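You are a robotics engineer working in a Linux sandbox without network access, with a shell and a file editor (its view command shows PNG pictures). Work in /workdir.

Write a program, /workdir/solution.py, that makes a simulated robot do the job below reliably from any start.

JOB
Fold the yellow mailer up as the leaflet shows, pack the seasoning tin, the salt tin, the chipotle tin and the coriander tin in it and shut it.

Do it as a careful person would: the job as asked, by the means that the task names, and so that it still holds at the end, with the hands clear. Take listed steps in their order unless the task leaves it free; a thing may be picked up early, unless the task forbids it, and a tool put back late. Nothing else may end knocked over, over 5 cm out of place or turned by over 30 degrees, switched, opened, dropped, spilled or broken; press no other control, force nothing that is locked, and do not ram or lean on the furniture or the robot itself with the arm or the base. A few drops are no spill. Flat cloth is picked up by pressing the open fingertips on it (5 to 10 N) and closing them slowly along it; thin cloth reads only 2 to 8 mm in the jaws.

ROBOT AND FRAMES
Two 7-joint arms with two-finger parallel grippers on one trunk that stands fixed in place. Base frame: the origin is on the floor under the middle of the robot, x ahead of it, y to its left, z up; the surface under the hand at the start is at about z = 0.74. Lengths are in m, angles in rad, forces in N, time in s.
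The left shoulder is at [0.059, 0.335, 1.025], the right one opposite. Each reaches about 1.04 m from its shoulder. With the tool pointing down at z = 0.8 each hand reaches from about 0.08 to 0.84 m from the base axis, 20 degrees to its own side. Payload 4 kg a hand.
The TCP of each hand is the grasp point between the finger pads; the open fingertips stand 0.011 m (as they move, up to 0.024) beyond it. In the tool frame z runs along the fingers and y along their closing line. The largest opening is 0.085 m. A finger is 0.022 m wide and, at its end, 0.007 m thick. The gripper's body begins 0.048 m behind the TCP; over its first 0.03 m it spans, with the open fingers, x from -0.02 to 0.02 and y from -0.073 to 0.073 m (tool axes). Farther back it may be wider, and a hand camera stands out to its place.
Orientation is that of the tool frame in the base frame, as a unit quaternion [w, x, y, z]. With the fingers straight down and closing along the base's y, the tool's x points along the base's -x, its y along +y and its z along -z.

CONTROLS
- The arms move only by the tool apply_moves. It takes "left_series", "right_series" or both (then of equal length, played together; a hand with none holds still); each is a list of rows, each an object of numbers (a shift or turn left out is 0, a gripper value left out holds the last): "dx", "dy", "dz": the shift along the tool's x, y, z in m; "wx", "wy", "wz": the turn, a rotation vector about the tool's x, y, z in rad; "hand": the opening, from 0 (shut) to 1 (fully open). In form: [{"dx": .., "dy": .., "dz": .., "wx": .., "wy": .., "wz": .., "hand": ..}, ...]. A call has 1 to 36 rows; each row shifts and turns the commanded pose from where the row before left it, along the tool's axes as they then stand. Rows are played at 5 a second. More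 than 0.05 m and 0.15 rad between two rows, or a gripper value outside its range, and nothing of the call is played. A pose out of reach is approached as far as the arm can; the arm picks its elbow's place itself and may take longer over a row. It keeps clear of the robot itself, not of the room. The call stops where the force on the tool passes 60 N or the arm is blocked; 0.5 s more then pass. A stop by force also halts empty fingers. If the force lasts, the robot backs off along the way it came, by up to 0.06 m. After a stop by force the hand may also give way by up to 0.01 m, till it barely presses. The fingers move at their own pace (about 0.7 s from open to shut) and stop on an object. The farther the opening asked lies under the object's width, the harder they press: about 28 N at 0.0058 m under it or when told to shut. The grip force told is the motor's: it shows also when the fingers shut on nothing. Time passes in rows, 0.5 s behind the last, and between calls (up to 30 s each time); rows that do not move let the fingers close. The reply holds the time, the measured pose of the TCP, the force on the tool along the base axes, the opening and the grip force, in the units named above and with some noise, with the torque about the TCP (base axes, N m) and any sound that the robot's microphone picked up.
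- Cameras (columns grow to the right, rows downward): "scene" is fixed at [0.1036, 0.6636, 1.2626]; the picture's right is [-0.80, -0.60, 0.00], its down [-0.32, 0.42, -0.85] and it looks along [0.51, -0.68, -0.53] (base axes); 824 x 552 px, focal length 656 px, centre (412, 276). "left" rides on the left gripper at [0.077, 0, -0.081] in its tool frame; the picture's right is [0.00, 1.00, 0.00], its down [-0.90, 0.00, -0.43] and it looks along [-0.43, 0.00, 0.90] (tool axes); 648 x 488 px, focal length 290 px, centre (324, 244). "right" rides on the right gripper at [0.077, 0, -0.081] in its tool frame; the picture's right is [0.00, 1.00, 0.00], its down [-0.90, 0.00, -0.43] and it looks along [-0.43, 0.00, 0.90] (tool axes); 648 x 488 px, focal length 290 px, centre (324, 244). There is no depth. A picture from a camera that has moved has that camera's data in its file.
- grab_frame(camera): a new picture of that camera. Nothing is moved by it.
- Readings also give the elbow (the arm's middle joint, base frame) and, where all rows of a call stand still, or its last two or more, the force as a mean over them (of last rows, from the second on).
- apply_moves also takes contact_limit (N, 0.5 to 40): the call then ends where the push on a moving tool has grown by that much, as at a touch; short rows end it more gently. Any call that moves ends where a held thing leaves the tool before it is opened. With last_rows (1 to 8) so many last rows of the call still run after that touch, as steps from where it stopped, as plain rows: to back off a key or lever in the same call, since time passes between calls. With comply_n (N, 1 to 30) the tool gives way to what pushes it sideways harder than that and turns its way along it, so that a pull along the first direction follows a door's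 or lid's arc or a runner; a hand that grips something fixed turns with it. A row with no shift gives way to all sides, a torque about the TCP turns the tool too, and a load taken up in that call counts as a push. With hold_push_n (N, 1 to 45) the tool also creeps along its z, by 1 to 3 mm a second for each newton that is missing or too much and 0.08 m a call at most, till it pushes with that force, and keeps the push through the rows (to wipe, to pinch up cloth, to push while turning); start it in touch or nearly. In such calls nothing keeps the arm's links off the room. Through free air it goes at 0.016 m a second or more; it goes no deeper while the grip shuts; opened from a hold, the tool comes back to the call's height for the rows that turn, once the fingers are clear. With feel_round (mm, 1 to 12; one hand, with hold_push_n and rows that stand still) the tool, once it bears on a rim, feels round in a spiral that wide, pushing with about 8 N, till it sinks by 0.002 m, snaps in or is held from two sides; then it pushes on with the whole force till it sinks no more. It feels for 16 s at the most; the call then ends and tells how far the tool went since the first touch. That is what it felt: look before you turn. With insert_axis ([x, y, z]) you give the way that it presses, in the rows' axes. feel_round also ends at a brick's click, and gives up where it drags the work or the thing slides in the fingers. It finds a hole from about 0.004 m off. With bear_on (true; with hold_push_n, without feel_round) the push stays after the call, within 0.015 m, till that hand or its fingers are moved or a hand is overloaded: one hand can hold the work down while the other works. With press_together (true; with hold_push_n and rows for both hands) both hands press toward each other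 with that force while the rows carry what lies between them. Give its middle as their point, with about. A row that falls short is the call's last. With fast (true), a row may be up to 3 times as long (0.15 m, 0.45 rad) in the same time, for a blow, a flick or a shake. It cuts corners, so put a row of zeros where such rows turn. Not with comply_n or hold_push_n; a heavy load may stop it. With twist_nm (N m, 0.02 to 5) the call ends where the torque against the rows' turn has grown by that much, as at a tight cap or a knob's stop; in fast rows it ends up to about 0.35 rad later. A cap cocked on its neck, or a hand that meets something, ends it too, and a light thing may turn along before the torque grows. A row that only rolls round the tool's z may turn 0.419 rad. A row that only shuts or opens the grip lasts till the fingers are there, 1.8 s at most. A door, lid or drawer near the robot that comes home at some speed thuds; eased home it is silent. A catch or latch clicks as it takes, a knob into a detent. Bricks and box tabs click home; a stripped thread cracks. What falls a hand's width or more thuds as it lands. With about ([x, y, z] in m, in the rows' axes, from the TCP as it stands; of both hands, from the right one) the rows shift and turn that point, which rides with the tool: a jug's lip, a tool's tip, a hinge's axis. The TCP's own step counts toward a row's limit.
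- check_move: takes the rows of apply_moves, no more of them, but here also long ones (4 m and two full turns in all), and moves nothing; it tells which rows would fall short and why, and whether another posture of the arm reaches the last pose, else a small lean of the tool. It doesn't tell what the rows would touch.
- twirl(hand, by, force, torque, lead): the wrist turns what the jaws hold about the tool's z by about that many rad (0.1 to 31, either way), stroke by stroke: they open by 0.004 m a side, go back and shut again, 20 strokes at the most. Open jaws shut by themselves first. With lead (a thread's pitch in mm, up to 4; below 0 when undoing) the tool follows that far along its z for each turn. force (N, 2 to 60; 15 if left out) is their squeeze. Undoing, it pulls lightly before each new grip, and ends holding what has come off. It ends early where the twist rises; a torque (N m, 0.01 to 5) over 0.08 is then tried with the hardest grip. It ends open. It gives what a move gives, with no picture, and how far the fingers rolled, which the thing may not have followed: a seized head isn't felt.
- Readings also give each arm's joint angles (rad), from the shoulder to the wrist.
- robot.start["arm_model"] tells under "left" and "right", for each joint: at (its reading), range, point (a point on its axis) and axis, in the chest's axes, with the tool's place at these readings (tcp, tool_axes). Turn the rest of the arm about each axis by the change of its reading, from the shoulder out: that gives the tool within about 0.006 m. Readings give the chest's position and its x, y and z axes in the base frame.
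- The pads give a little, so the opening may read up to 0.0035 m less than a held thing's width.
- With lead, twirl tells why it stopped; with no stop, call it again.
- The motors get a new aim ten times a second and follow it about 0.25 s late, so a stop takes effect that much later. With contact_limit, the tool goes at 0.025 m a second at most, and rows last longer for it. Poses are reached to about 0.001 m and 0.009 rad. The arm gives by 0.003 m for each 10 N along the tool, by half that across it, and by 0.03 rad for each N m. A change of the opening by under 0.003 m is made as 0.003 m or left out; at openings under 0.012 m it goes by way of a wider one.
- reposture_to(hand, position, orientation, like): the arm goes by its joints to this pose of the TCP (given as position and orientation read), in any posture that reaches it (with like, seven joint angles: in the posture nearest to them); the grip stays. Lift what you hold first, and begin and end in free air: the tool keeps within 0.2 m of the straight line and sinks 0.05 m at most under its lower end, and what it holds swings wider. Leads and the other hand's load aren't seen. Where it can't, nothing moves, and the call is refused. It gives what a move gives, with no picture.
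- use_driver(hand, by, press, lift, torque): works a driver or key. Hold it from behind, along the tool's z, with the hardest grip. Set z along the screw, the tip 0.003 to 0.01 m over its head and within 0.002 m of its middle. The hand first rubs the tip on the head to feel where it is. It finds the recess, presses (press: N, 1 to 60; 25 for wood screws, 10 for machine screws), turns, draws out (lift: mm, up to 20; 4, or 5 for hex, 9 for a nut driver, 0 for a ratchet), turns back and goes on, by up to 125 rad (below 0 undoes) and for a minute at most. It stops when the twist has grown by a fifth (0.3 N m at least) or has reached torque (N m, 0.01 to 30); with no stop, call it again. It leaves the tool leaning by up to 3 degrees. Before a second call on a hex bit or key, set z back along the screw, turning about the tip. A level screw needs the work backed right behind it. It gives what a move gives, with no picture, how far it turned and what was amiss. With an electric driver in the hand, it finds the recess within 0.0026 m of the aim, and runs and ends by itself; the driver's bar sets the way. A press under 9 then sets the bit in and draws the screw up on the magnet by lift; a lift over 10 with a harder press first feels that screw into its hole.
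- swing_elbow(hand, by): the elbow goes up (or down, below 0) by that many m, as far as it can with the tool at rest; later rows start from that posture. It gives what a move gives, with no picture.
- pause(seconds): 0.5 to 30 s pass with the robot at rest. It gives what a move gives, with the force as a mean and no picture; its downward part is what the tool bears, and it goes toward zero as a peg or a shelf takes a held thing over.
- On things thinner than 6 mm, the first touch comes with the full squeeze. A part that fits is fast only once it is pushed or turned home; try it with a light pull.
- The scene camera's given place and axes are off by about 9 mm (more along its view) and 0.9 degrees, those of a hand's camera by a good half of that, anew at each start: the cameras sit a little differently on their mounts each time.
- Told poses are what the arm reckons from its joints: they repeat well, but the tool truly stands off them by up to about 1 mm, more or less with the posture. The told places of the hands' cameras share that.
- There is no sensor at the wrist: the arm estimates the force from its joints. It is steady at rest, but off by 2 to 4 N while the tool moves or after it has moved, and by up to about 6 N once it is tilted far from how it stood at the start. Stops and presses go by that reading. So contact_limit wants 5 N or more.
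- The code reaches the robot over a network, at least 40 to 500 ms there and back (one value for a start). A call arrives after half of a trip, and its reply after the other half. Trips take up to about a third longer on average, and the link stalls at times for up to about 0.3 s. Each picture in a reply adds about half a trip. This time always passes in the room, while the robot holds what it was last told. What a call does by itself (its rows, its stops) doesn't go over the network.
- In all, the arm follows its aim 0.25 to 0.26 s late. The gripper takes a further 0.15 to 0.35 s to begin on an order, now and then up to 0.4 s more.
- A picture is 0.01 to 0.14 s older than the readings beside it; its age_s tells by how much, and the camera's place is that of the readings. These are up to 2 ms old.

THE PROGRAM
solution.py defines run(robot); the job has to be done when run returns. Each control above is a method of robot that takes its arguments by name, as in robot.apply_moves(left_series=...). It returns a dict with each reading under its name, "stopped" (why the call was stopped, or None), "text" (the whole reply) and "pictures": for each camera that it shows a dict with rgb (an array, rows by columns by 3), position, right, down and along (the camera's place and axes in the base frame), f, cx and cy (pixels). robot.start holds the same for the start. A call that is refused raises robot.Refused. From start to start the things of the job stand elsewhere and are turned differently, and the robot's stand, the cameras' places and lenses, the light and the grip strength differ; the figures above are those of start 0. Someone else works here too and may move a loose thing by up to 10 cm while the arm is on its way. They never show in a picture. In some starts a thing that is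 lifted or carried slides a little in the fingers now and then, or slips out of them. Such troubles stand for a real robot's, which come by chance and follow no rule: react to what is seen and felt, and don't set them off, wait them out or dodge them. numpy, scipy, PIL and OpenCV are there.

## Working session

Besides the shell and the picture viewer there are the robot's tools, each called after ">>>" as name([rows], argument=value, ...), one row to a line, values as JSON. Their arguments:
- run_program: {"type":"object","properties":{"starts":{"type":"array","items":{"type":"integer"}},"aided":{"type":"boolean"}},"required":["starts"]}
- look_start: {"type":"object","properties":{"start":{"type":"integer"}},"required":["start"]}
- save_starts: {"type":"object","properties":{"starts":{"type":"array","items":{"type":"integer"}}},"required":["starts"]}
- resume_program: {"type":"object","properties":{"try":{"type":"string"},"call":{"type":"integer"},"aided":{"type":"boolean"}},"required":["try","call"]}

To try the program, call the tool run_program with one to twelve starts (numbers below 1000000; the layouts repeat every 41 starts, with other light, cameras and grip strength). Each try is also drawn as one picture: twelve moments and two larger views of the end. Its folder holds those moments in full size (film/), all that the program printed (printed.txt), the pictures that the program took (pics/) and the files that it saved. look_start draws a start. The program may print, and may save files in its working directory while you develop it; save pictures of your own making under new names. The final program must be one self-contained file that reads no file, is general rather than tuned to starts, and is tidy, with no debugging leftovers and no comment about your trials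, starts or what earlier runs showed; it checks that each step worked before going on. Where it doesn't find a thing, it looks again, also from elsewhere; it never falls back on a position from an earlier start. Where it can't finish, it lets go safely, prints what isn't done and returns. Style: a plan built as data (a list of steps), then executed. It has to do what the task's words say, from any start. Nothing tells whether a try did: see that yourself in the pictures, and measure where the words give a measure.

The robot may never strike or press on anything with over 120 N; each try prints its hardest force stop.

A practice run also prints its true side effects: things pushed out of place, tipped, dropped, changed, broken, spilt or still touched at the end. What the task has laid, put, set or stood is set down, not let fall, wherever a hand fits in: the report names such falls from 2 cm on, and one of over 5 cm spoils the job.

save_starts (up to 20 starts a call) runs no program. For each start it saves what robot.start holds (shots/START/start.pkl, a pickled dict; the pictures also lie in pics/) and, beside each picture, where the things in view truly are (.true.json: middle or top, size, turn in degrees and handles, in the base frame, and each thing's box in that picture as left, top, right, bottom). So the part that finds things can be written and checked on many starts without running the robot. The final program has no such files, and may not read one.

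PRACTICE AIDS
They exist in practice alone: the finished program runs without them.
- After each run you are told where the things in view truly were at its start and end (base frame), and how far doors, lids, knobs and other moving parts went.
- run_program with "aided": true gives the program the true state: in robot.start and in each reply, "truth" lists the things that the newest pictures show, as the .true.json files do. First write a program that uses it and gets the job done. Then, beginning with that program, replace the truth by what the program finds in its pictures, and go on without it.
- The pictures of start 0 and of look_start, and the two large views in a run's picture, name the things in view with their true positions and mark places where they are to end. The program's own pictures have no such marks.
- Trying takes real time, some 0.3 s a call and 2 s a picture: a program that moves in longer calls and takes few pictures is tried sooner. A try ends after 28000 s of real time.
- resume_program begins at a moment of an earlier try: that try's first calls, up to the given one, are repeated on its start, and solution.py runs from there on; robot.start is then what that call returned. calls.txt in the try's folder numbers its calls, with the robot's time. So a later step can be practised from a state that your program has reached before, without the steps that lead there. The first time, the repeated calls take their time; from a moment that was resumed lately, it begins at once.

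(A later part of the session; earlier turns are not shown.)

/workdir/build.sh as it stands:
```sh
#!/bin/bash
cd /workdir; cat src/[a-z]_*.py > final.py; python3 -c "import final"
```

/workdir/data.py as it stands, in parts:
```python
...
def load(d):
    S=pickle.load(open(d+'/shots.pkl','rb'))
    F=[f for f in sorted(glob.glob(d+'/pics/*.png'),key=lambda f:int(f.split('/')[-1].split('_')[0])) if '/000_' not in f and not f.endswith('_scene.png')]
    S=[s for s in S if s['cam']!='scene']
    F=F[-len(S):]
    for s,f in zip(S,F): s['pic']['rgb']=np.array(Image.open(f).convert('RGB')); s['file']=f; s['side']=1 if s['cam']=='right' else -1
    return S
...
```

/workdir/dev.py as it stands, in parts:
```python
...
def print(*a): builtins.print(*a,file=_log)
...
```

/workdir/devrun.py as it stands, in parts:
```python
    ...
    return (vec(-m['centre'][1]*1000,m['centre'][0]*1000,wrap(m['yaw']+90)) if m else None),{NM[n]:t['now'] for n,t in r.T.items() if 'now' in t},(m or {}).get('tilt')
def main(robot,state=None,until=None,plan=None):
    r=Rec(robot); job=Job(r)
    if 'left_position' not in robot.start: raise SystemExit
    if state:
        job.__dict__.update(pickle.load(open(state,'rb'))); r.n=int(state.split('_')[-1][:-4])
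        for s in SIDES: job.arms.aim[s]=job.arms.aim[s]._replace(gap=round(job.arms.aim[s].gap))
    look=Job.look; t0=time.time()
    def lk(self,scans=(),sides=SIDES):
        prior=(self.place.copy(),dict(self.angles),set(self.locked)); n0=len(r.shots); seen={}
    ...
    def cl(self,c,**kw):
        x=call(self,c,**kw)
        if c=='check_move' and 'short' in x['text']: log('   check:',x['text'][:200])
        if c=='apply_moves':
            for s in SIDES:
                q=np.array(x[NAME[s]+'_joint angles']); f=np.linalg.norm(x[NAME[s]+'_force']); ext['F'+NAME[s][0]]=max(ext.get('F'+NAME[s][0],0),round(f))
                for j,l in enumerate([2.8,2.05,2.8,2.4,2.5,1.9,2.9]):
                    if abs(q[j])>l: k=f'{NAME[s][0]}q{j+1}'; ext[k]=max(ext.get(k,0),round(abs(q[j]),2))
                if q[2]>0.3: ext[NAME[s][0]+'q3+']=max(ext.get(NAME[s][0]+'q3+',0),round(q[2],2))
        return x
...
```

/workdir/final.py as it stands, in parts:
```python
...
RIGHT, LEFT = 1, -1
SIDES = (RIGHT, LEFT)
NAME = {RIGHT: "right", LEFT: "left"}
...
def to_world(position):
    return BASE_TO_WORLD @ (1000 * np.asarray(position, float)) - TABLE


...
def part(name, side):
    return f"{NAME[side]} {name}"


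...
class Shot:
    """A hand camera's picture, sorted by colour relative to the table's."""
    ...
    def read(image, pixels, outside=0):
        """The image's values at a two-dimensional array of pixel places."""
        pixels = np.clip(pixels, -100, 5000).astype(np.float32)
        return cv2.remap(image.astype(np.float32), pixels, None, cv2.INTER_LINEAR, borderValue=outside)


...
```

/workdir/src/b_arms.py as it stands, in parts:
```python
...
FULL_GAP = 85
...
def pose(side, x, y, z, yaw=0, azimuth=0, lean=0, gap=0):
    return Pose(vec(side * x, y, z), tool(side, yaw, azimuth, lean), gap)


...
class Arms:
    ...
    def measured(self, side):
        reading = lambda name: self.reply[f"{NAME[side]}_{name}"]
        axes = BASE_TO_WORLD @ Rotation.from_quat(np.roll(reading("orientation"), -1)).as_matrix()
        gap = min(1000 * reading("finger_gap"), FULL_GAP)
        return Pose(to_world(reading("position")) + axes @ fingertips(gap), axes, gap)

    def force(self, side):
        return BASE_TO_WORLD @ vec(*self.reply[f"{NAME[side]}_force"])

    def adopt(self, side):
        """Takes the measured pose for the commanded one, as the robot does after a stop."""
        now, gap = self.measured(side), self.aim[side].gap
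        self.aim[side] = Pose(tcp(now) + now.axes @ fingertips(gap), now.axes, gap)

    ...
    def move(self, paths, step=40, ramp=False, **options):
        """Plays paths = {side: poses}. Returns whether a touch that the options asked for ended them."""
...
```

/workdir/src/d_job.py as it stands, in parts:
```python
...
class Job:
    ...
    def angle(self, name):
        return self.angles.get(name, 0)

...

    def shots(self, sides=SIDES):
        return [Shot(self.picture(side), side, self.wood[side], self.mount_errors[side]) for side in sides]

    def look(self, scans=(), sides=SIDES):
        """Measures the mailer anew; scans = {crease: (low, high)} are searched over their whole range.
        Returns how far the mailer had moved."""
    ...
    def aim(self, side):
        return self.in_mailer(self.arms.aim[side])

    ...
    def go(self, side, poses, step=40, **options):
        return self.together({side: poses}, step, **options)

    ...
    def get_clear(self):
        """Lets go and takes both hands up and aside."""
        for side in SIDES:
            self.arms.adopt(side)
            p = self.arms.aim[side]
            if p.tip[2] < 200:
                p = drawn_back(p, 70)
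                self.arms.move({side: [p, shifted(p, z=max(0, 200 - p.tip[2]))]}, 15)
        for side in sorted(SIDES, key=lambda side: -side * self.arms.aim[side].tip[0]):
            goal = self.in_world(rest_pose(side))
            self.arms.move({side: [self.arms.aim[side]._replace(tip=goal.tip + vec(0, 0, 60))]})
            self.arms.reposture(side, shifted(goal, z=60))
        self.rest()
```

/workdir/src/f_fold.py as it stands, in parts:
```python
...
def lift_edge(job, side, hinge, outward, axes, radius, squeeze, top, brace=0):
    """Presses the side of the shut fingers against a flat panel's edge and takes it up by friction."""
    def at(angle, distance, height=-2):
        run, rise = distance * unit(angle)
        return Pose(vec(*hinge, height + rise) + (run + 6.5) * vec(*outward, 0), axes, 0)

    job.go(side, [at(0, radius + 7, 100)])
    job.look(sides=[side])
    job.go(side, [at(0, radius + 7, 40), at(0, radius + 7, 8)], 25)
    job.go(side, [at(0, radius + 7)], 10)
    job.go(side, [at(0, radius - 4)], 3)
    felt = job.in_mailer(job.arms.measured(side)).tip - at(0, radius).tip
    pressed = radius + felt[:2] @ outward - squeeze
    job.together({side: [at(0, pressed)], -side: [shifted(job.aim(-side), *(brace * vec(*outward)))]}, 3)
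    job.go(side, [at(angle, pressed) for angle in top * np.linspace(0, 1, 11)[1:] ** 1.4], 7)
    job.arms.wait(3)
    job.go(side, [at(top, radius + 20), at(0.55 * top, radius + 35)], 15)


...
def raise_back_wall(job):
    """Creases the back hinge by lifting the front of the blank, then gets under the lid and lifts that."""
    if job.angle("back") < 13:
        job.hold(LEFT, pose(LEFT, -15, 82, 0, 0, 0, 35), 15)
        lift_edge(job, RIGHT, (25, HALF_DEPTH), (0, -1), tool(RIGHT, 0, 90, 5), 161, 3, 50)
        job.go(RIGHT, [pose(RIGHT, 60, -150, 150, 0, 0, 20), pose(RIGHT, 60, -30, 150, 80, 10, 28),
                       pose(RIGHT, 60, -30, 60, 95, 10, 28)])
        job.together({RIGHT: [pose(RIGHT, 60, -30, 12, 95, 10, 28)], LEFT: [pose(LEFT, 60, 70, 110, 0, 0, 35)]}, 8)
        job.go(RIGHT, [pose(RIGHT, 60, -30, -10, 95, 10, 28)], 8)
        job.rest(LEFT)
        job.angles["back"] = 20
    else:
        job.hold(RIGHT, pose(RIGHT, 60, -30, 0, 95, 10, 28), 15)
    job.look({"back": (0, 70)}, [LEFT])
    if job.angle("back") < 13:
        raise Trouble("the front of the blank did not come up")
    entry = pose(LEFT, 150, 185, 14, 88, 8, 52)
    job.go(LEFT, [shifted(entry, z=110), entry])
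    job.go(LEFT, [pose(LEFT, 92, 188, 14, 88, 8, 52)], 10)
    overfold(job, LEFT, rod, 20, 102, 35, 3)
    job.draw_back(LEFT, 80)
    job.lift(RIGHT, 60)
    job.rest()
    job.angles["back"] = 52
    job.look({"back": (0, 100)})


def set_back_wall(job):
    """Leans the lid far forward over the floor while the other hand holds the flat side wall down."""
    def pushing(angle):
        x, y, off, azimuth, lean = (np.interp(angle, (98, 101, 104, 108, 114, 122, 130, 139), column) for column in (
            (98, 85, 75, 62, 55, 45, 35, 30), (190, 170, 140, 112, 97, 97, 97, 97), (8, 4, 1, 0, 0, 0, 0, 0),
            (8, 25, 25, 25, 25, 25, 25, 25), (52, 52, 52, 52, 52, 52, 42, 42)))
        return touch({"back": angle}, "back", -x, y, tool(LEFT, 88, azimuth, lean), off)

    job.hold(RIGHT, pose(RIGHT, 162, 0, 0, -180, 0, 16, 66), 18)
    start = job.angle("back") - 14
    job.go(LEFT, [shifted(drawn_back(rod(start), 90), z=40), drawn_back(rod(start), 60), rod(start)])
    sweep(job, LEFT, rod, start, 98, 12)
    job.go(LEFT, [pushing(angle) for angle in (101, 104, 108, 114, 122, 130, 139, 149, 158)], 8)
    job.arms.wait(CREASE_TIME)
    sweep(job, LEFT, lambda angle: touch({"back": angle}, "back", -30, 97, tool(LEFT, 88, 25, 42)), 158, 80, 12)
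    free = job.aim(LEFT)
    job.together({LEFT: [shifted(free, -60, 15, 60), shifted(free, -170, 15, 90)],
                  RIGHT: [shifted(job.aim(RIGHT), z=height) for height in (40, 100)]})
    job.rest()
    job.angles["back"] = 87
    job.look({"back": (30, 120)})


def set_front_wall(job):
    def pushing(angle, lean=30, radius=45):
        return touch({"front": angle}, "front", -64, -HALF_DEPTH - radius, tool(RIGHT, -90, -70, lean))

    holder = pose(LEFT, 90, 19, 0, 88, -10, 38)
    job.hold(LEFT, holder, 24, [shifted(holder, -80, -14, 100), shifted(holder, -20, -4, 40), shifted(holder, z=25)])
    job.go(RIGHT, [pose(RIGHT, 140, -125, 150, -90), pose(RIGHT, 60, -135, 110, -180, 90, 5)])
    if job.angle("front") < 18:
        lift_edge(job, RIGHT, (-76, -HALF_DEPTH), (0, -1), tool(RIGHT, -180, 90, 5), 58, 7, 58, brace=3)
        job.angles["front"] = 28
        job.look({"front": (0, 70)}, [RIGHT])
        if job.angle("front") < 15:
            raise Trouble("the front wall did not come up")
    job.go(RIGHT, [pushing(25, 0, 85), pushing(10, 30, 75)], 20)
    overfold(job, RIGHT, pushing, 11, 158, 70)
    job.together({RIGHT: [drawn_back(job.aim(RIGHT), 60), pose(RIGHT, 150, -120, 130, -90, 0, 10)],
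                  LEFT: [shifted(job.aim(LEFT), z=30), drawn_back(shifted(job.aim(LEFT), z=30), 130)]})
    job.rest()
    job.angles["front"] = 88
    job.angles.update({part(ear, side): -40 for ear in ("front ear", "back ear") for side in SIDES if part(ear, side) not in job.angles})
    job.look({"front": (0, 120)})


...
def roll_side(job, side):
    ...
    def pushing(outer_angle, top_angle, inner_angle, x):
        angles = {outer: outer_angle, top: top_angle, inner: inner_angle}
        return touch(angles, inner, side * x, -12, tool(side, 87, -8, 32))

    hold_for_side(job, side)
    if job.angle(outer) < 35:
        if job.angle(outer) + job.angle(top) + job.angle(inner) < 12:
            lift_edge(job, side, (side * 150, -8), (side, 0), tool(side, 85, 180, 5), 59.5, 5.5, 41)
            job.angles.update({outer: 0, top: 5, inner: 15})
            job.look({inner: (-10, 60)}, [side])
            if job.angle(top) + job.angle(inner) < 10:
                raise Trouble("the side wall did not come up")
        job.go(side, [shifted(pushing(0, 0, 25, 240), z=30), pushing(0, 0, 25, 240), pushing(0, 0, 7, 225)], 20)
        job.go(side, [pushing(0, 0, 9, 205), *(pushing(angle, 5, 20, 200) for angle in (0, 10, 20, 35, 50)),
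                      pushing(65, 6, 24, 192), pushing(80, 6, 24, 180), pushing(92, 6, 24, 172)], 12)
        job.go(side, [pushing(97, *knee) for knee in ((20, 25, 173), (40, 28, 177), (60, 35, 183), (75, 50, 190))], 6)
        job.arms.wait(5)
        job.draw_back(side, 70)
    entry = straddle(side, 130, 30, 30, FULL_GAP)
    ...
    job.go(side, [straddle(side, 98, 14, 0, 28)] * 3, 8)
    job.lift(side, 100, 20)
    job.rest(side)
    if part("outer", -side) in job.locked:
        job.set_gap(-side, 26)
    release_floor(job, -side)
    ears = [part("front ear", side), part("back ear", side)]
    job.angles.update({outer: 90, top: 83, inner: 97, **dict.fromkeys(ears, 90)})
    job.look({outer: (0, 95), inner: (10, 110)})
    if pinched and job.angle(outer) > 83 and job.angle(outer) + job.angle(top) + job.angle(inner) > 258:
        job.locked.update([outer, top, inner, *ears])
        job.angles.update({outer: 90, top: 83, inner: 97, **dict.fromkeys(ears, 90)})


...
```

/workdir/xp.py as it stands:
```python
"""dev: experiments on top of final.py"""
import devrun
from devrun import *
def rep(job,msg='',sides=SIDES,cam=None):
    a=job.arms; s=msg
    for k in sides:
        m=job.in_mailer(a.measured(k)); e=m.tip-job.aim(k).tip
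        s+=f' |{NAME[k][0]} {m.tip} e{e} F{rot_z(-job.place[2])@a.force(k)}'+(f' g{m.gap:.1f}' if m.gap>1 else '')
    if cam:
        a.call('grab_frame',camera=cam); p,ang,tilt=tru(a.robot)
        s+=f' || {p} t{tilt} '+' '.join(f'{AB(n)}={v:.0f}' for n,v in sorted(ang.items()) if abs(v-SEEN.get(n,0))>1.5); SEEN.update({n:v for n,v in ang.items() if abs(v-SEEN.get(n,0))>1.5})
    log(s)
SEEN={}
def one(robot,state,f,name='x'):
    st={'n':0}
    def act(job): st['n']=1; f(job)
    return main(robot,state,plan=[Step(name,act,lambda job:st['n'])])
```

>>> resume_program(try="runs/053_start0", call=48, aided=true)

```text
start 0: the program ran to its end; ended at 431 s after 249 calls; force stops 0; side effects: gift back is still touched; picture: runs/057_start0/film.png
truly, at the start (base frame, m): yellow mailer middle [0.487, 0.023, 0.741], turned -69.0 degrees; seasoning tin middle [0.431, 0.333, 0.749], turned -157.0 degrees; yellow mailer inside top [0.491, 0.025, 0.743], turned -69.0 degrees; salt tin middle [0.565, 0.308, 0.749], turned 136.0 degrees; chipotle tin middle [0.502, -0.334, 0.749], turned -171.0 degrees; coriander tin middle [0.654, -0.383, 0.749], turned -150.0 degrees; yellow mailer right inner wall middle [0.552, -0.146, 0.741], turned to -0.0 degrees (shut 90.0, open 0.0); yellow mailer right wall top middle [0.54, -0.117, 0.741], turned to -0.0 degrees (shut 90.0, open 0.0); yellow mailer right front ear middle [0.451, -0.105, 0.741], turned to -0.0 degrees (shut 90.0, open 0.0); yellow mailer right outer wall middle [0.529, -0.086, 0.741], turned to -0.0 degrees (shut 90.0, open 0.0); yellow mailer right back ear middle [0.599, -0.049, 0.741], turned to 0.0 degrees (shut 90.0, open 0.0); yellow mailer left back ear middle [0.523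, 0.152, 0.741], turned to 0.0 degrees (shut 90.0, open 0.0); yellow mailer left wall top middle [0.434, 0.163, 0.741], turned to -0.0 degrees (shut 90.0, open 0.0); yellow mailer left outer wall middle [0.445, 0.133, 0.741], turned to -0.0 degrees (shut 90.0, open 0.0); yellow mailer left inner wall middle [0.423, 0.193, 0.741], turned to -0.0 degrees (shut 90.0, open 0.0); yellow mailer left lid wing middle [0.601, 0.172, 0.741], turned to 0.0 degrees (shut 90.0, open 0.0)
truly, at the end (base frame, m): yellow mailer middle [0.481, -0.01, 0.742], turned -84.0 degrees; seasoning tin middle [0.431, 0.333, 0.749], turned -157.0 degrees; yellow mailer inside top [0.485, -0.01, 0.743], turned -84.0 degrees; salt tin middle [0.565, 0.308, 0.749], turned 136.0 degrees; chipotle tin middle [0.502, -0.334, 0.749], turned -171.0 degrees; coriander tin middle [0.654, -0.383, 0.749], turned -150.0 degrees; yellow mailer back wall middle [0.561, -0.001, 0.741], turned to 0.0 degrees (shut 90.0, open 0.0); yellow mailer front wall middle [0.401, -0.019, 0.742], turned to 0.9 degrees (shut 90.0, open 0.0); yellow mailer lid middle [0.639, 0.007, 0.742], turned to 0.0 degrees (shut 90.0, open 0.0); yellow mailer right back ear middle [0.571, -0.108, 0.742], turned to 0.2 degrees (shut 90.0, open 0.0); yellow mailer right front ear middle [0.414, -0.126, 0.742], turned to -0.1 degrees (shut 90.0, open 0.0); yellow mailer left back ear middle [0.548, 0.105, 0.742], turned to 0.2 degrees (shut 90.0, open 0.0); yellow mailer right lid wing middle [0.65, -0.09, 0.742], turned to 0.1 degrees (shut 90.0, open 0.0); yellow mailer left lid wing middle [0.629, 0.105, 0.742], turned to 0.1 degrees (shut 90.0, open 0.0); yellow mailer right outer wall middle [0.493, -0.127, 0.742], turned to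 0.5 degrees (shut 90.0, open 0.0); yellow mailer left outer wall middle [0.468, 0.107, 0.742], turned to 0.5 degrees (shut 90.0, open 0.0)
truly, parts that move: yellow mailer right inner wall turns from 90 (shut) to 0 (open) degrees: -0 at the start, -0 to -0 on the way, 0 at the end; yellow mailer right wall top turns from 90 (shut) to 0 (open) degrees: -0 at the start, -0 to -0 on the way, 0 at the end; yellow mailer right front ear turns from 90 (shut) to 0 (open) degrees: -0 at the start, -0.1 to -0 on the way, -0.1 at the end; yellow mailer right outer wall turns from 90 (shut) to 0 (open) degrees: -0 at the start, -0 to 1.3 on the way, 0.5 at the end; yellow mailer right back ear turns from 90 (shut) to 0 (open) degrees: 0 at the start, 0 to 0.2 on the way, 0.2 at the end; yellow mailer left back ear turns from 90 (shut) to 0 (open) degrees: 0 at the start, 0 to 0.2 on the way, 0.2 at the end; yellow mailer left wall top turns from 90 (shut) to 0 (open) degrees: -0 at the start, -0 to -0 on the way, 0 at the end; yellow mailer left outer wall turns from 90 (shut) to 0 (open) degrees: -0 at the start, -0 to 1.3 on the way, 0.5 at the end
```

```bash
cd /workdir && ./L | grep -v look
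```

```text
/workdir/runs/057_start0
[-1.  -0.5 -0.3] [-0.8 -0.3  0.1]
[ 0.1 -0.3 -0. ] [ 0.1 -0.   0.4]
[-0.1 -0.2 -0.5] [-0.1 -0.3 -0. ]
[ 0.2  0.4 -0.1] [0.2 0.4 0.3]
[-0.4 -0.7 -0.6] [-0.1 -0.4 -0.2]
[ 0.1  0.4 -0.1] [0.1 0.3 0.3]
[ 0.3 -0.4 -0.2] [ 0.2 -0.2  0.3]
[-0.4 -0.2 -0.4] [-0.4 -0.5 -0.3]
[0.4 0.1 0.3] [ 0.2 -0.3  0.1]
[ 0.7  0.6 -0. ] [ 0.4  0.3 -0.3]
[-0.3 -0.6  0.3] [-0.3 -0.3  1. ]
[-0.5  0.1 -0.9] [ 0.3  0.2 -0.3]
(5, 3, -2) 7(-1.8,-2.9) 7(-0.9,-2.1) 7(-0.8,-2.2) 7(-1.5,-2.8)
(5, 5, -2) 7(-1.2,-3.4) 7(-1.9,-4.1) 7(-1.9,-4.0) 7(-1.7,-3.8)
(5, 5, -1) 7(-1.2,-3.5) 7(-1.4,-2.9) 7(-1.2,-3.7) 7(-1.7,-3.2)
(5, 5, -3) 7(0.1,-2.4) 7(-1.2,-3.2) 7(-0.4,-3.0) 7(-1.4,-3.3)
(0, 5, -2) 7(-1.9,-3.8) 7(-1.0,-3.3) 7(-1.5,-3.2) 7(-1.5,-3.3)
(-5, 5, -2) 7(-1.9,-3.4) 7(-2.5,-3.7) 7(-2.6,-3.4) 7(-1.7,-2.8)
#297 t=431 413s x ok Fr=13 Fl=37 
```

```bash
cd /workdir
python3 - <<'EOF'
import re
def sub(f,a,b,n=1):
    s=open(f).read(); assert s.count(a)>=1,(f,a); 
    if n==1: assert s.count(a)==1,(f,a,s.count(a))
    open(f,'w').write(s.replace(a,b))
open('/workdir/ed.py','w').write('''def sub(f,a,b):
    f='/workdir/'+f; s=open(f).read(); assert s.count(a)==1,(f,a,s.count(a)); open(f,'w').write(s.replace(a,b))
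''')
EOF
python3 - <<'EOF'
import sys; sys.path.insert(0,'/workdir')
from ed import sub
sub('src/b_arms.py','"""Takes the measured pose for the commanded one, as the robot does after a stop."""','"""Takes the measured pose for the commanded one: after a stop, and in free air against drift."""')
sub('src/d_job.py','''    def shots(self, sides=SIDES):
''','''    def shots(self, sides=SIDES):
        for side in SIDES:
            if self.arms.aim[side].tip[2] > 35:
                self.arms.adopt(side)
''')
sub('src/f_fold.py','''    job.go(side, [at(0, radius + 7, 40), at(0, radius + 7, 8)], 25)
''','''    job.go(side, [at(0, radius + 7, 40), at(0, radius + 7, 7), at(0, radius + 7, 7)], 25)
    job.arms.adopt(side)
''')
sub('src/f_fold.py','161, 3, 50)','161, 4, 50)')
sub('src/f_fold.py','pose(LEFT, -15, 82, 0, 0, 0, 35), 15)','pose(LEFT, -15, 82, 0, 0, 0, 35), 19)')
sub('src/f_fold.py','''    job.angles["back"] = 87
    job.look({"back": (30, 120)})''','''    ears = [part("back ear", side) for side in SIDES]
    job.angles.update({"back": 87, **dict.fromkeys(ears, -20)})
    job.look({"back": (30, 120), **dict.fromkeys(ears, (-60, 10))})''')
sub('src/f_fold.py','''    job.angles["front"] = 88
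    job.angles.update({part(ear, side): -40 for ear in ("front ear", "back ear") for side in SIDES if part(ear, side) not in job.angles})
    job.look({"front": (0, 120)})''','''    ears = [part("front ear", side) for side in SIDES]
    job.angles.update({"front": 88, **dict.fromkeys(ears, -20)})
    job.look({"front": (0, 120), **dict.fromkeys(ears, (-60, 10))})''')
sub('src/f_fold.py','''    job.look({outer: (0, 95), inner: (10, 110)})
    if pinched and job.angle(outer) > 83 and job.angle(outer) + job.angle(top) + job.angle(inner) > 258:''','''    job.look({outer: (0, 95)})
    if pinched and job.angle(outer) > 84:''')
sub('src/f_fold.py','''            job.angles.update({outer: 0, top: 5, inner: 15})
            job.look({inner: (-10, 60)}, [side])
            if job.angle(top) + job.angle(inner) < 10:''','''            job.angles.update({inner: 20})
            job.look({inner: (-10, 60)}, [side])
            if job.angle(inner) < 10:''')
sub('src/d_job.py','''        for side in SIDES:
            self.arms.adopt(side)
            p = self.arms.aim[side]
''','''        for side in SIDES:
            width = self.arms.measured(side).gap
            if width > self.arms.aim[side].gap + 2:
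                self.arms.move({side: [self.arms.aim[side]._replace(gap=min(width + 14, FULL_GAP))] * 3})
        for side in SIDES:
            p = self.arms.aim[side]
''')
sub('devrun.py',"""        if c=='apply_moves':
""","""        if c in('apply_moves','reposture_to','swing_elbow'):
            builtins.print(r.n,c[:3],*[f"{NAME[s][0]} tip {self.measured(s).tip.round()} q {np.array(x[NAME[s]+'_joint angles'])} el {to_world(x[NAME[s]+'_elbow']).round()} F {self.force(s).round()}" for s in SIDES],file=JF)
""")
sub('devrun.py',"def main(","JF=open('joints.txt','w',buffering=1)\ndef main(")
EOF
./build.sh; cat > solution.py <<'EOF'
import sys; sys.path.insert(0,'/workdir')
from devrun import main
def run(robot): main(robot)
EOF
python3 -c "
import json,glob
for t in json.load(open(glob.glob('/workdir/shots/4/pics/*scene.true.json')[0])):
    if 'mailer' not in t['name']: print(t)
" | cut -c1-250
```

```text
Traceback (most recent call last):
  File "<string>", line 4, in <module>
    if 'mailer' not in t['name']: print(t)
                       ~^^^^^^^^
TypeError: string indices must be integers, not 'str'
```

>>> run_program(starts=[0,1,8], aided=true)

```text
start 0: the program ran to its end; ended at 972 s after 450 calls; force stops 0; side effects: none; picture: runs/058_start0/film.png
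truly, at the start (base frame, m): yellow mailer middle [0.487, 0.023, 0.741], turned -69.0 degrees; seasoning tin middle [0.431, 0.333, 0.749], turned -157.0 degrees; yellow mailer inside top [0.491, 0.025, 0.743], turned -69.0 degrees; salt tin middle [0.565, 0.308, 0.749], turned 136.0 degrees; chipotle tin middle [0.502, -0.334, 0.749], turned -171.0 degrees; coriander tin middle [0.654, -0.383, 0.749], turned -150.0 degrees; yellow mailer right inner wall middle [0.552, -0.146, 0.741], turned to -0.0 degrees (shut 90.0, open 0.0); yellow mailer right wall top middle [0.54, -0.117, 0.741], turned to -0.0 degrees (shut 90.0, open 0.0); yellow mailer right front ear middle [0.451, -0.105, 0.741], turned to -0.0 degrees (shut 90.0, open 0.0); yellow mailer right outer wall middle [0.529, -0.086, 0.741], turned to -0.0 degrees (shut 90.0, open 0.0); yellow mailer right back ear middle [0.599, -0.049, 0.741], turned to 0.0 degrees (shut 90.0, open 0.0); yellow mailer left back ear middle [0.523, 0.152, 0.741], turned to 0.0 degrees (shut 90.0, open 0.0); yellow mailer left wall top middle [0.434, 0.163, 0.741], turned to -0.0 degrees (shut 90.0, open 0.0); yellow mailer left outer wall middle [0.445, 0.133, 0.741], turned to -0.0 degrees (shut 90.0, open 0.0); yellow mailer left inner wall middle [0.423, 0.193, 0.741], turned to -0.0 degrees (shut 90.0, open 0.0); yellow mailer left lid wing middle [0.601, 0.172, 0.741], turned to 0.0 degrees (shut 90.0, open 0.0)
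truly, at the end (base frame, m): yellow mailer middle [0.463, 0.013, 0.741], turned -88.0 degrees; seasoning tin middle [0.431, 0.333, 0.749], turned -157.0 degrees; yellow mailer inside top [0.467, 0.013, 0.743], turned -88.0 degrees; salt tin middle [0.565, 0.308, 0.749], turned 136.0 degrees; chipotle tin middle [0.502, -0.334, 0.749], turned -171.0 degrees; coriander tin middle [0.654, -0.383, 0.749], turned -150.0 degrees; yellow mailer right lid wing middle [0.52, -0.083, 0.85], turned to -1.1 degrees (shut 90.0, open 0.0); yellow mailer left lid wing middle [0.512, 0.113, 0.85], turned to 1.3 degrees (shut 90.0, open 0.0); yellow mailer right wall top middle [0.466, -0.072, 0.8], turned to 84.5 degrees (shut 90.0, open 0.0); yellow mailer left wall top middle [0.46, 0.098, 0.8], turned to 81.6 degrees (shut 90.0, open 0.0); yellow mailer right outer wall middle [0.467, -0.076, 0.771], turned to 89.5 degrees (shut 90.0, open 0.0); yellow mailer left outer wall middle [0.46, 0.101, 0.771], turned to 89.6 degrees (shut 90.0, open 0.0); yellow mailer right inner wall middle [0.466, -0.069, 0.772], turned to 94.8 degrees (shut 90.0, open 0.0); yellow mailer tuck flap middle [0.516, 0.015, 0.925], turned to -0.0 degrees (shut 90.0, open 0.0); yellow mailer left inner wall middle [0.46, 0.094, 0.772], turned to 97.6 degrees (shut 90.0, open 0.0); yellow mailer right back ear middle [0.496, -0.071, 0.769], turned to 89.4 degrees (shut 90.0, open 0.0)
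truly, parts that move: yellow mailer right inner wall turns from 90 (shut) to 0 (open) degrees: -0 at the start, -0 to 106.6 on the way, 94.8 at the end; yellow mailer right wall top turns from 90 (shut) to 0 (open) degrees: -0 at the start, -2.4 to 88.6 on the way, 84.5 at the end; yellow mailer right front ear turns from 90 (shut) to 0 (open) degrees: -0 at the start, -37.6 to 139.3 on the way, 89.4 at the end; yellow mailer right outer wall turns from 90 (shut) to 0 (open) degrees: -0 at the start, -0.1 to 90.4 on the way, 89.5 at the end; yellow mailer right back ear turns from 90 (shut) to 0 (open) degrees: 0 at the start, -28.8 to 134 on the way, 89.4 at the end; yellow mailer left back ear turns from 90 (shut) to 0 (open) degrees: 0 at the start, -28.8 to 135.3 on the way, 89.4 at the end; yellow mailer left wall top turns from 90 (shut) to 0 (open) degrees: -0 at the start, -2.2 to 98.6 on the way, 81.6 at the end; yellow mailer left outer wall turns from 90 (shut) to 0 (open) degrees: -0 at the start, -0 to 90.3 on the way, 89.6 at the end

start 1: the program ran to its end; ended at 322 s after 161 calls; force stops 0; side effects: none; picture: runs/058_start1/film.png
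truly, at the start (base frame, m): yellow mailer middle [0.418, -0.128, 0.741], turned -72.0 degrees; seasoning tin middle [0.628, 0.095, 0.749], turned -106.0 degrees; yellow mailer inside top [0.422, -0.127, 0.743], turned -72.0 degrees; salt tin middle [0.424, 0.151, 0.749], turned -144.0 degrees; chipotle tin middle [0.404, -0.397, 0.749], turned 105.0 degrees; coriander tin middle [0.541, -0.418, 0.749], turned 114.0 degrees; yellow mailer left wall top middle [0.371, 0.014, 0.741], turned to -0.0 degrees (shut 90.0, open 0.0); yellow mailer left outer wall middle [0.381, -0.016, 0.741], turned to -0.0 degrees (shut 90.0, open 0.0); yellow mailer left inner wall middle [0.361, 0.044, 0.741], turned to -0.0 degrees (shut 90.0, open 0.0); yellow mailer left back ear middle [0.459, -0.001, 0.741], turned to 0.0 degrees (shut 90.0, open 0.0); yellow mailer left front ear middle [0.309, -0.051, 0.741], turned to -0.0 degrees (shut 90.0, open 0.0); yellow mailer left lid wing middle [0.539, 0.016, 0.741], turned to 0.0 degrees (shut 90.0, open 0.0); yellow mailer back wall middle [0.495, -0.102, 0.741], turned to -0.0 degrees (shut 90.0, open 0.0); yellow mailer front wall middle [0.342, -0.153, 0.741], turned to 0.0 degrees (shut 90.0, open 0.0); yellow mailer lid middle [0.569, -0.077, 0.741], turned to -0.0 degrees (shut 90.0, open 0.0); yellow mailer right outer wall middle [0.455, -0.239, 0.741], turned to -0.0 degrees (shut 90.0, open 0.0)
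truly, at the end (base frame, m): yellow mailer middle [0.418, -0.128, 0.741], turned -72.0 degrees; seasoning tin middle [0.628, 0.095, 0.749], turned -106.0 degrees; yellow mailer inside top [0.422, -0.127, 0.743], turned -72.0 degrees; salt tin middle [0.424, 0.151, 0.749], turned -144.0 degrees; chipotle tin middle [0.404, -0.397, 0.749], turned 105.0 degrees; coriander tin middle [0.541, -0.418, 0.749], turned 114.0 degrees; yellow mailer left inner wall middle [0.361, 0.044, 0.741], turned to -0.0 degrees (shut 90.0, open 0.0); yellow mailer right inner wall middle [0.475, -0.3, 0.741], turned to -0.0 degrees (shut 90.0, open 0.0); yellow mailer left wall top middle [0.371, 0.014, 0.741], turned to -0.0 degrees (shut 90.0, open 0.0); yellow mailer right wall top middle [0.465, -0.27, 0.741], turned to -0.0 degrees (shut 90.0, open 0.0); yellow mailer left outer wall middle [0.381, -0.016, 0.741], turned to -0.0 degrees (shut 90.0, open 0.0); yellow mailer right outer wall middle [0.455, -0.239, 0.741], turned to -0.0 degrees (shut 90.0, open 0.0); yellow mailer left front ear middle [0.309, -0.051, 0.741], turned to -0.0 degrees (shut 90.0, open 0.0); yellow mailer right front ear middle [0.377, -0.255, 0.741], turned to -0.0 degrees (shut 90.0, open 0.0); yellow mailer left back ear middle [0.459, -0.001, 0.741], turned to 0.0 degrees (shut 90.0, open 0.0); yellow mailer right back ear middle [0.527, -0.205, 0.741], turned to 0.0 degrees (shut 90.0, open 0.0)
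truly, parts that move: yellow mailer left wall top turns from 90 (shut) to 0 (open) degrees: -0 at the start, -0 to -0 on the way, -0 at the end; yellow mailer left outer wall turns from 90 (shut) to 0 (open) degrees: -0 at the start, -0 to -0 on the way, -0 at the end; yellow mailer left inner wall turns from 90 (shut) to 0 (open) degrees: -0 at the start, -0 to -0 on the way, -0 at the end; yellow mailer left back ear turns from 90 (shut) to 0 (open) degrees: 0 at the start, 0 to 0 on the way, 0 at the end; yellow mailer left front ear turns from 90 (shut) to 0 (open) degrees: -0 at the start, -0 to -0 on the way, -0 at the end; yellow mailer left lid wing turns from 90 (shut) to 0 (open) degrees: 0 at the start, 0 to 0 on the way, 0 at the end; yellow mailer back wall turns from 90 (shut) to 0 (open) degrees: -0 at the start, -0 to -0 on the way, -0 at the end; yellow mailer front wall turns from 90 (shut) to 0 (open) degrees: 0 at the start, 0 to 0 on the way, 0 at the end

start 8: the program ran to its end; ended at 897 s after 538 calls; force stops 0; side effects: none; picture: runs/058_start8/film.png
truly, at the start (base frame, m): yellow mailer middle [0.535, -0.083, 0.741], turned 116.0 degrees; seasoning tin middle [0.814, 0.284, 0.749], turned 123.0 degrees; yellow mailer inside top [0.531, -0.085, 0.743], turned 116.0 degrees; salt tin middle [0.531, 0.213, 0.749], turned 97.0 degrees; chipotle tin middle [0.494, -0.323, 0.749], turned -141.0 degrees; coriander tin middle [0.668, -0.367, 0.749], turned -134.0 degrees; yellow mailer right front ear middle [0.558, 0.048, 0.741], turned to -0.0 degrees (shut 90.0, open 0.0); yellow mailer right inner wall middle [0.454, 0.079, 0.741], turned to 0.0 degrees (shut 90.0, open 0.0); yellow mailer right wall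 top middle [0.468, 0.051, 0.741], turned to -0.0 degrees (shut 90.0, open 0.0); yellow mailer left back ear middle [0.512, -0.214, 0.741], turned to 0.0 degrees (shut 90.0, open 0.0); yellow mailer right outer wall middle [0.482, 0.022, 0.741], turned to -0.0 degrees (shut 90.0, open 0.0); yellow mailer left lid wing middle [0.435, -0.242, 0.741], turned to 0.0 degrees (shut 90.0, open 0.0); yellow mailer left inner wall middle [0.616, -0.245, 0.741], turned to -0.0 degrees (shut 90.0, open 0.0); yellow mailer left wall top middle [0.602, -0.217, 0.741], turned to -0.0 degrees (shut 90.0, open 0.0); yellow mailer left outer wall middle [0.587, -0.188, 0.741], turned to -0.0 degrees (shut 90.0, open 0.0); yellow mailer front wall middle [0.607, -0.047, 0.741], turned to 0.0 degrees (shut 90.0, open 0.0)
truly, at the end (base frame, m): yellow mailer middle [0.511, 0.014, 0.741], turned -91.0 degrees; seasoning tin middle [0.508, 0.328, 0.749], turned 124.0 degrees; yellow mailer inside top [0.515, 0.014, 0.743], turned -91.0 degrees; salt tin middle [0.445, 0.405, 0.749], turned 97.0 degrees; chipotle tin middle [0.494, -0.323, 0.749], turned -141.0 degrees; coriander tin middle [0.668, -0.367, 0.749], turned -134.0 degrees; yellow mailer left lid wing middle [0.576, 0.111, 0.849], turned to 1.3 degrees (shut 90.0, open 0.0); yellow mailer right lid wing middle [0.573, -0.085, 0.849], turned to -1.2 degrees (shut 90.0, open 0.0); yellow mailer left wall top middle [0.513, 0.099, 0.8], turned to 74.3 degrees (shut 90.0, open 0.0); yellow mailer right wall top middle [0.509, -0.071, 0.8], turned to 74.6 degrees (shut 90.0, open 0.0); yellow mailer left outer wall middle [0.513, 0.103, 0.771], turned to 89.7 degrees (shut 90.0, open 0.0); yellow mailer right outer wall middle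 [0.509, -0.074, 0.771], turned to 89.7 degrees (shut 90.0, open 0.0); yellow mailer left front ear middle [0.48, 0.1, 0.772], turned to 89.4 degrees (shut 90.0, open 0.0); yellow mailer right front ear middle [0.476, -0.07, 0.772], turned to 89.4 degrees (shut 90.0, open 0.0); yellow mailer left inner wall middle [0.512, 0.096, 0.773], turned to 104.7 degrees (shut 90.0, open 0.0); yellow mailer right inner wall middle [0.509, -0.067, 0.773], turned to 104.5 degrees (shut 90.0, open 0.0)
truly, parts that move: yellow mailer right front ear turns from 90 (shut) to 0 (open) degrees: -0 at the start, -30.9 to 140.5 on the way, 89.4 at the end; yellow mailer right inner wall turns from 90 (shut) to 0 (open) degrees: 0 at the start, 0 to 109.9 on the way, 104.5 at the end; yellow mailer right wall top turns from 90 (shut) to 0 (open) degrees: -0 at the start, -2.5 to 84.1 on the way, 74.6 at the end; yellow mailer left back ear turns from 90 (shut) to 0 (open) degrees: 0 at the start, -30.4 to 135.3 on the way, 89.4 at the end; yellow mailer right outer wall turns from 90 (shut) to 0 (open) degrees: -0 at the start, -0.1 to 90.4 on the way, 89.7 at the end; yellow mailer left lid wing turns from 90 (shut) to 0 (open) degrees: 0 at the start, 0 to 7.3 on the way, 1.3 at the end; yellow mailer left inner wall turns from 90 (shut) to 0 (open) degrees: -0 at the start, -0 to 110.3 on the way, 104.7 at the end; yellow mailer left wall top turns from 90 (shut) to 0 (open) degrees: -0 at the start, -2.4 to 85.2 on the way, 74.3 at the end
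```

```bash
cd /workdir; for s in 0 1 8; do echo == $s; grep -v -E 'look#[0-9]+ \[[^]]*\] +$' runs/058_start$s/log.txt | sed 's/; the commanded.*//' | cut -c1-170 | awk '!(/look#/ && !/\(|ERR/)'; done | head -190
```

```text
== 0
#18 t=27 29s find the blank and the tins ok Fr=2 Fl=4 (np.float64(325.0), np.float64(825.0))
#48 t=76 85s lay the blank square, clear of the tins ok Fr=17 Fl=21 
#76 t=150 175s raise the back wall ok Fr=33 Fl=35 lq7=2.94 
   *** #87 stopped in row 3 (right hand): the held thing left the tool
#92 t=205 234s set the back wall upright ok Fr=35 Fl=20 
  look#108 [-10. 462.   2.] ERR[-2.   0.1 -0.1]  fr=24 LBE=-13(-16)
#116 t=274 317s set the front wall upright ok Fr=24 Fl=51 rq3+=0.57 
#135 t=331 389s fold the right ears in ok Fr=3 Fl=42 
#154 t=390 466s fold the left ears in ok Fr=35 Fl=4 lq5=2.63 lq3+=0.42 
  look#156 [-11. 460.   2.]   LBE=79(75)
#172 t=433 519s right the front and back walls ok Fr=5 Fl=40 lq5=2.64 lq3+=0.39 
  look#174 [-12. 460.   2.]   ba=88 fr=89 LBE=79(71)
  look#178 [-11. 460.   2.]   LBE=79(71)
  look#186 [-11. 460.   2.]   LBE=79(71) RI=8
roll the right side wall: the side wall did not come up
  look#197 [-14. 460.   2.]   LBE=79(84)
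  look#201 [-14. 460.   2.]   LBE=79(84)
  look#209 [-13. 460.   2.]   LBE=79(84) RI=12
   *** #227 stopped in row 1 (right hand): the held thing left the tool
   *** #230 heard: click
  look#238 [-13. 461.   2.]   RBE=89 RFE=89 RI=94(98) RO=90 RT=85
#238 t=579 703s roll the right side wall ok Fr=27 Fl=40 lq5=2.79 lq3+=0.48 
  look#240 [-13. 461.   2.]   RI=94(97)
roll the left side wall: the side wall did not come up
   *** #299 heard: click
  look#307 [-13. 463.   2.]   LFE=89 LI=98 LO=90 LT=82(85)
#307 t=720 910s roll the left side wall ok Fr=14 Fl=27 
  tin#312 seasoning None true [-333.  431.  -67.] 0.749 0
  tin#322 seasoning None true [-333.  431.  -67.] 0.749 0
  tin#332 seasoning None true [-333.  431.  -67.] 0.749 0
  tin#342 seasoning None true [-333.  431.  -67.] 0.749 0
pack the seasoning tin: the seasoning tin does not stay in its place
  tin#361 seasoning None true [-333.  431.  -67.] 0.749 0
  tin#371 seasoning None true [-333.  431.  -67.] 0.749 0
  tin#381 seasoning None true [-333.  431.  -67.] 0.749 0
  tin#391 seasoning None true [-333.  431.  -67.] 0.749 0
pack the seasoning tin: the seasoning tin does not stay in its place
  tin#410 seasoning None true [-333.  431.  -67.] 0.749 0
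  tin#420 seasoning None true [-333.  431.  -67.] 0.749 0
  tin#430 seasoning None true [-333.  431.  -67.] 0.749 0
  tin#440 seasoning None true [-333.  431.  -67.] 0.749 0
pack the seasoning tin: the seasoning tin does not stay in its place
#450 t=971 1113s pack the seasoning tin FAILED Fr=2 Fl=5 
== 1
#18 t=38 37s find the blank and the tins ok Fr=3 rq3+=0.98 Fl=5 (np.float64(230.0), np.float64(745.0))
  tin#23 seasoning None true [-95. 628. -16.] 0.749 0
  tin#33 seasoning None true [-95. 628. -16.] 0.749 0
  tin#43 seasoning None true [-95. 628. -16.] 0.749 0
  tin#53 seasoning None true [-95. 628. -16.] 0.749 0
lay the blank square, clear of the tins: the seasoning tin does not stay in its place
  tin#72 seasoning None true [-95. 628. -16.] 0.749 0
  tin#82 seasoning None true [-95. 628. -16.] 0.749 0
  tin#92 seasoning None true [-95. 628. -16.] 0.749 0
  tin#102 seasoning None true [-95. 628. -16.] 0.749 0
lay the blank square, clear of the tins: the seasoning tin does not stay in its place
  tin#121 seasoning None true [-95. 628. -16.] 0.749 0
  tin#131 seasoning None true [-95. 628. -16.] 0.749 0
  tin#141 seasoning None true [-95. 628. -16.] 0.749 0
  tin#151 seasoning None true [-95. 628. -16.] 0.749 0
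lay the blank square, clear of the tins: the seasoning tin does not stay in its place
#161 t=321 267s lay the blank square, clear of the tins FAILED Fr=3 Fl=5 
== 8
#18 t=20 25s find the blank and the tins ok Fr=3 Fl=2 (np.float64(375.0), np.float64(830.0))
  tin#21 seasoning [-285.   817.    33.8] true [-284.  814.  213.] 0.749 0
  tin#23 seasoning [-285.   817.    33.8] true [-284.  814.  213.] 0.749 0
   *** #29 stopped in row 6 (left hand): the force on the tool changed by as much as was asked
#123 t=164 219s lay the blank square, clear of the tins ok Fr=20 Fl=19 
#151 t=232 311s raise the back wall ok Fr=32 Fl=31 lq7=3.06 
   *** #162 stopped in row 4 (right hand): the held thing left the tool
#167 t=280 368s set the back wall upright ok Fr=32 Fl=18 lq7=2.93 
#191 t=342 446s set the front wall upright ok Fr=22 Fl=44 rq3+=0.55 
#210 t=393 522s fold the right ears in ok Fr=4 Fl=38 
  look#212 [-12. 507.  -1.]   ba=82 fr=83 RBE=78(71)
  look#229 [-12. 507.  -1.]   LBE=79 LFE=82(0)
  look#231 [-12. 507.  -1.]   LFE=82(0) RBE=78(68)
#243 t=477 640s fold the left ears in ok Fr=32 Fl=3 
  look#245 [-13. 507.  -1.]   LBE=79(76) LFE=82(88)
#261 t=515 695s right the front and back walls ok Fr=8 Fl=37 
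  look#263 [-12. 507.  -1.]   ba=87 fr=88 LBE=79(86) LFE=82(88)
  look#267 [-12. 507.  -1.]   LBE=79(86) LFE=82(88)
  look#275 [-12. 508.  -1.]   LBE=79(86) LFE=82(88) RI=8
roll the right side wall: the side wall did not come up
  look#286 [-14. 507.  -1.]   LBE=79(84) LFE=82(86)
  look#290 [-14. 507.  -1.]   LBE=79(84) LFE=82(86) RI=8(5)
  look#298 [-14. 507.  -1.]   LBE=79(84) LFE=82(86) RI=11
  look#326 [-14. 508.  -1.]   RFE=89 RI=107(97) RO=90 RT=72(83)
#326 t=627 860s roll the right side wall ok Fr=29 Fl=38 
  look#328 [-14. 508.  -1.]   ba=82 fr=82 RBE=89 RI=107(97) RT=72(83)
  look#333 [-15. 508.  -1.]   RI=108(97) RT=73(83)
  look#341 [-14. 508.  -1.] ERR[0.7 1.9 0.4]  LI=8 RI=107(97) RT=73(83)
roll the left side wall: the side wall did not come up
  look#351 [-14. 508.  -1.]   RI=106(97) RT=73(83)
  look#353 [-14. 508.  -1.]   RI=106(97) RT=73(83)
  look#358 [-15. 509.  -1.]   LI=8(5) RI=107(97) RT=74(83)
  look#366 [-13. 510.  -1.]   LI=11 RI=107(97) RT=74(83)
  look#395 [-14. 511.  -1.]   LBE=89(80) LFE=89 LI=105(98) LO=90 LT=74(84) RI=104(97) RT=75(83)
#395 t=743 1038s roll the left side wall ok Fr=13 Fl=31 
  tin#400 seasoning None true [-328.  508.  214.] 0.749 0
  tin#410 seasoning None true [-328.  508.  214.] 0.749 0
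  tin#420 seasoning None true [-328.  508.  214.] 0.749 0
  tin#430 seasoning None true [-328.  508.  214.] 0.749 0
pack the seasoning tin: the seasoning tin does not stay in its place
  look#440 [-14. 511.  -1.]   LI=105(97) LT=74(83) RI=104(97) RT=75(83)
  tin#449 seasoning None true [-328.  508.  214.] 0.749 0
  tin#459 seasoning None true [-328.  508.  214.] 0.749 0
  tin#469 seasoning None true [-328.  508.  214.] 0.749 0
  tin#479 seasoning None true [-328.  508.  214.] 0.749 0
pack the seasoning tin: the seasoning tin does not stay in its place
  look#489 [-14. 511.  -1.]   LI=105(97) LT=74(83) RI=104(97) RT=75(83)
  tin#498 seasoning None true [-328.  508.  214.] 0.749 0
  tin#506 seasoning [-329.   511.    33.8] true [-328.  508.  214.] 0.749 0
  tin#508 seasoning None true [-328.  508.  214.] 0.749 0
  tin#516 seasoning [-329.   511.    33.8] true [-328.  508.  214.] 0.749 0
  tin#518 seasoning None true [-328.  508.  214.] 0.749 0
  tin#528 seasoning None true [-328.  508.  214.] 0.749 0
pack the seasoning tin: the seasoning tin does not stay in its place
  look#538 [-14. 511.  -1.]   LI=105(97) LT=74(83) RI=104(97) RT=75(83)
#538 t=897 1188s pack the seasoning tin FAILED Fr=4 Fl=2 
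```

```bash
cd /workdir && cat data.py mont.py; ls runs/058_start1/pics | head -40 | tr '\n' ' '
```

```text
import pickle,glob,numpy as np,json
from PIL import Image
def load(d):
    S=pickle.load(open(d+'/shots.pkl','rb'))
    F=[f for f in sorted(glob.glob(d+'/pics/*.png'),key=lambda f:int(f.split('/')[-1].split('_')[0])) if '/000_' not in f and not f.endswith('_scene.png')]
    S=[s for s in S if s['cam']!='scene']
    F=F[-len(S):]
    for s,f in zip(S,F): s['pic']['rgb']=np.array(Image.open(f).convert('RGB')); s['file']=f; s['side']=1 if s['cam']=='right' else -1
    return S
def fine_place(T):
    """mailer place from truth, refined by the parts' pivots"""
    m=T['mailer']; X,Y,yaw=-m['centre'][1]*1000,m['centre'][0]*1000,m['yaw']+90
    return np.array([X,Y,(yaw+180)%360-180])
import sys,glob
from PIL import Image
# usage: mont.py [pattern] [cols] [scale] [slice] ; newest run
d=sorted(glob.glob('runs/*'))[-1]
pat=sys.argv[1] if len(sys.argv)>1 else 'pics/*.png'
if pat.startswith('runs'): f=sorted(glob.glob(pat))
else: f=[x for x in sorted(glob.glob(d+'/'+pat)) if '/000_' not in x]
cols=int(sys.argv[2]) if len(sys.argv)>2 else 3
sc=float(sys.argv[3]) if len(sys.argv)>3 else 1
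if len(sys.argv)>4: f=eval('f['+sys.argv[4]+']')
w,h=int(648*sc),int(488*sc)
W=Image.new('RGB',(w*cols,h*((len(f)+cols-1)//cols)))
for i,n in enumerate(f):
    im=Image.open(n); im.thumbnail((w,h)) if sc<=1 else None
    W.paste(im,(w*(i%cols),h*(i//cols)))
W.save('pics/m.png'); print(len(f))
000_left.json 000_left.png 000_right.json 000_right.png 000_scene.json 000_scene.png 007_right.json 007_right.png 008_left.json 008_left.png 010_right.json 010_right.png 011_left.json 011_left.png 014_right.json 014_right.png 015_left.json 015_left.png 017_right.json 017_right.png 018_left.json 018_left.png 021_right.json 021_right.png 022_left.json 022_left.png 027_left.json 027_left.png 029_left.json 029_left.png 033_right.json 033_right.png 034_left.json 034_left.png 039_left.json 039_left.png 041_left.json 041_left.png 045_right.json 045_right.png 
```

```bash
cd /workdir && cat > vt.py <<'EOF'
import sys,pickle,glob,numpy as np,cv2
from final import *
import data
def job_of(d):
    f=sorted(glob.glob(d+'/state_*.pkl'),key=lambda f:int(f.split('_')[-1][:-4]))[0]; return pickle.load(open(f,'rb'))
_c={}
def shot(d,n):
    if d not in _c: _c[d]=(data.load(d),job_of(d))
    S,J=_c[d]; s=[s for s in S if s['n']==n][0]
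    return s,Shot(s['pic'],s['side'],J['wood'][s['side']],J['mount_errors'][s['side']])
if __name__=='__main__':
    rows=[]
    for d,n in (('runs/058_start0',312),('runs/058_start1',23),('runs/058_start8',400)):
        s,sh=shot(d,n); m=np.dstack([sh.lids['seasoning']*255,sh.label*255,sh.hidden*120]).astype(np.uint8)
        rows.append(np.vstack([s['pic']['rgb'],m]))
    cv2.imwrite('pics/m.png',cv2.resize(np.hstack(rows),None,fx=.7,fy=.7)[...,::-1])
EOF
python3 vt.py
```

```text
(no output)
```

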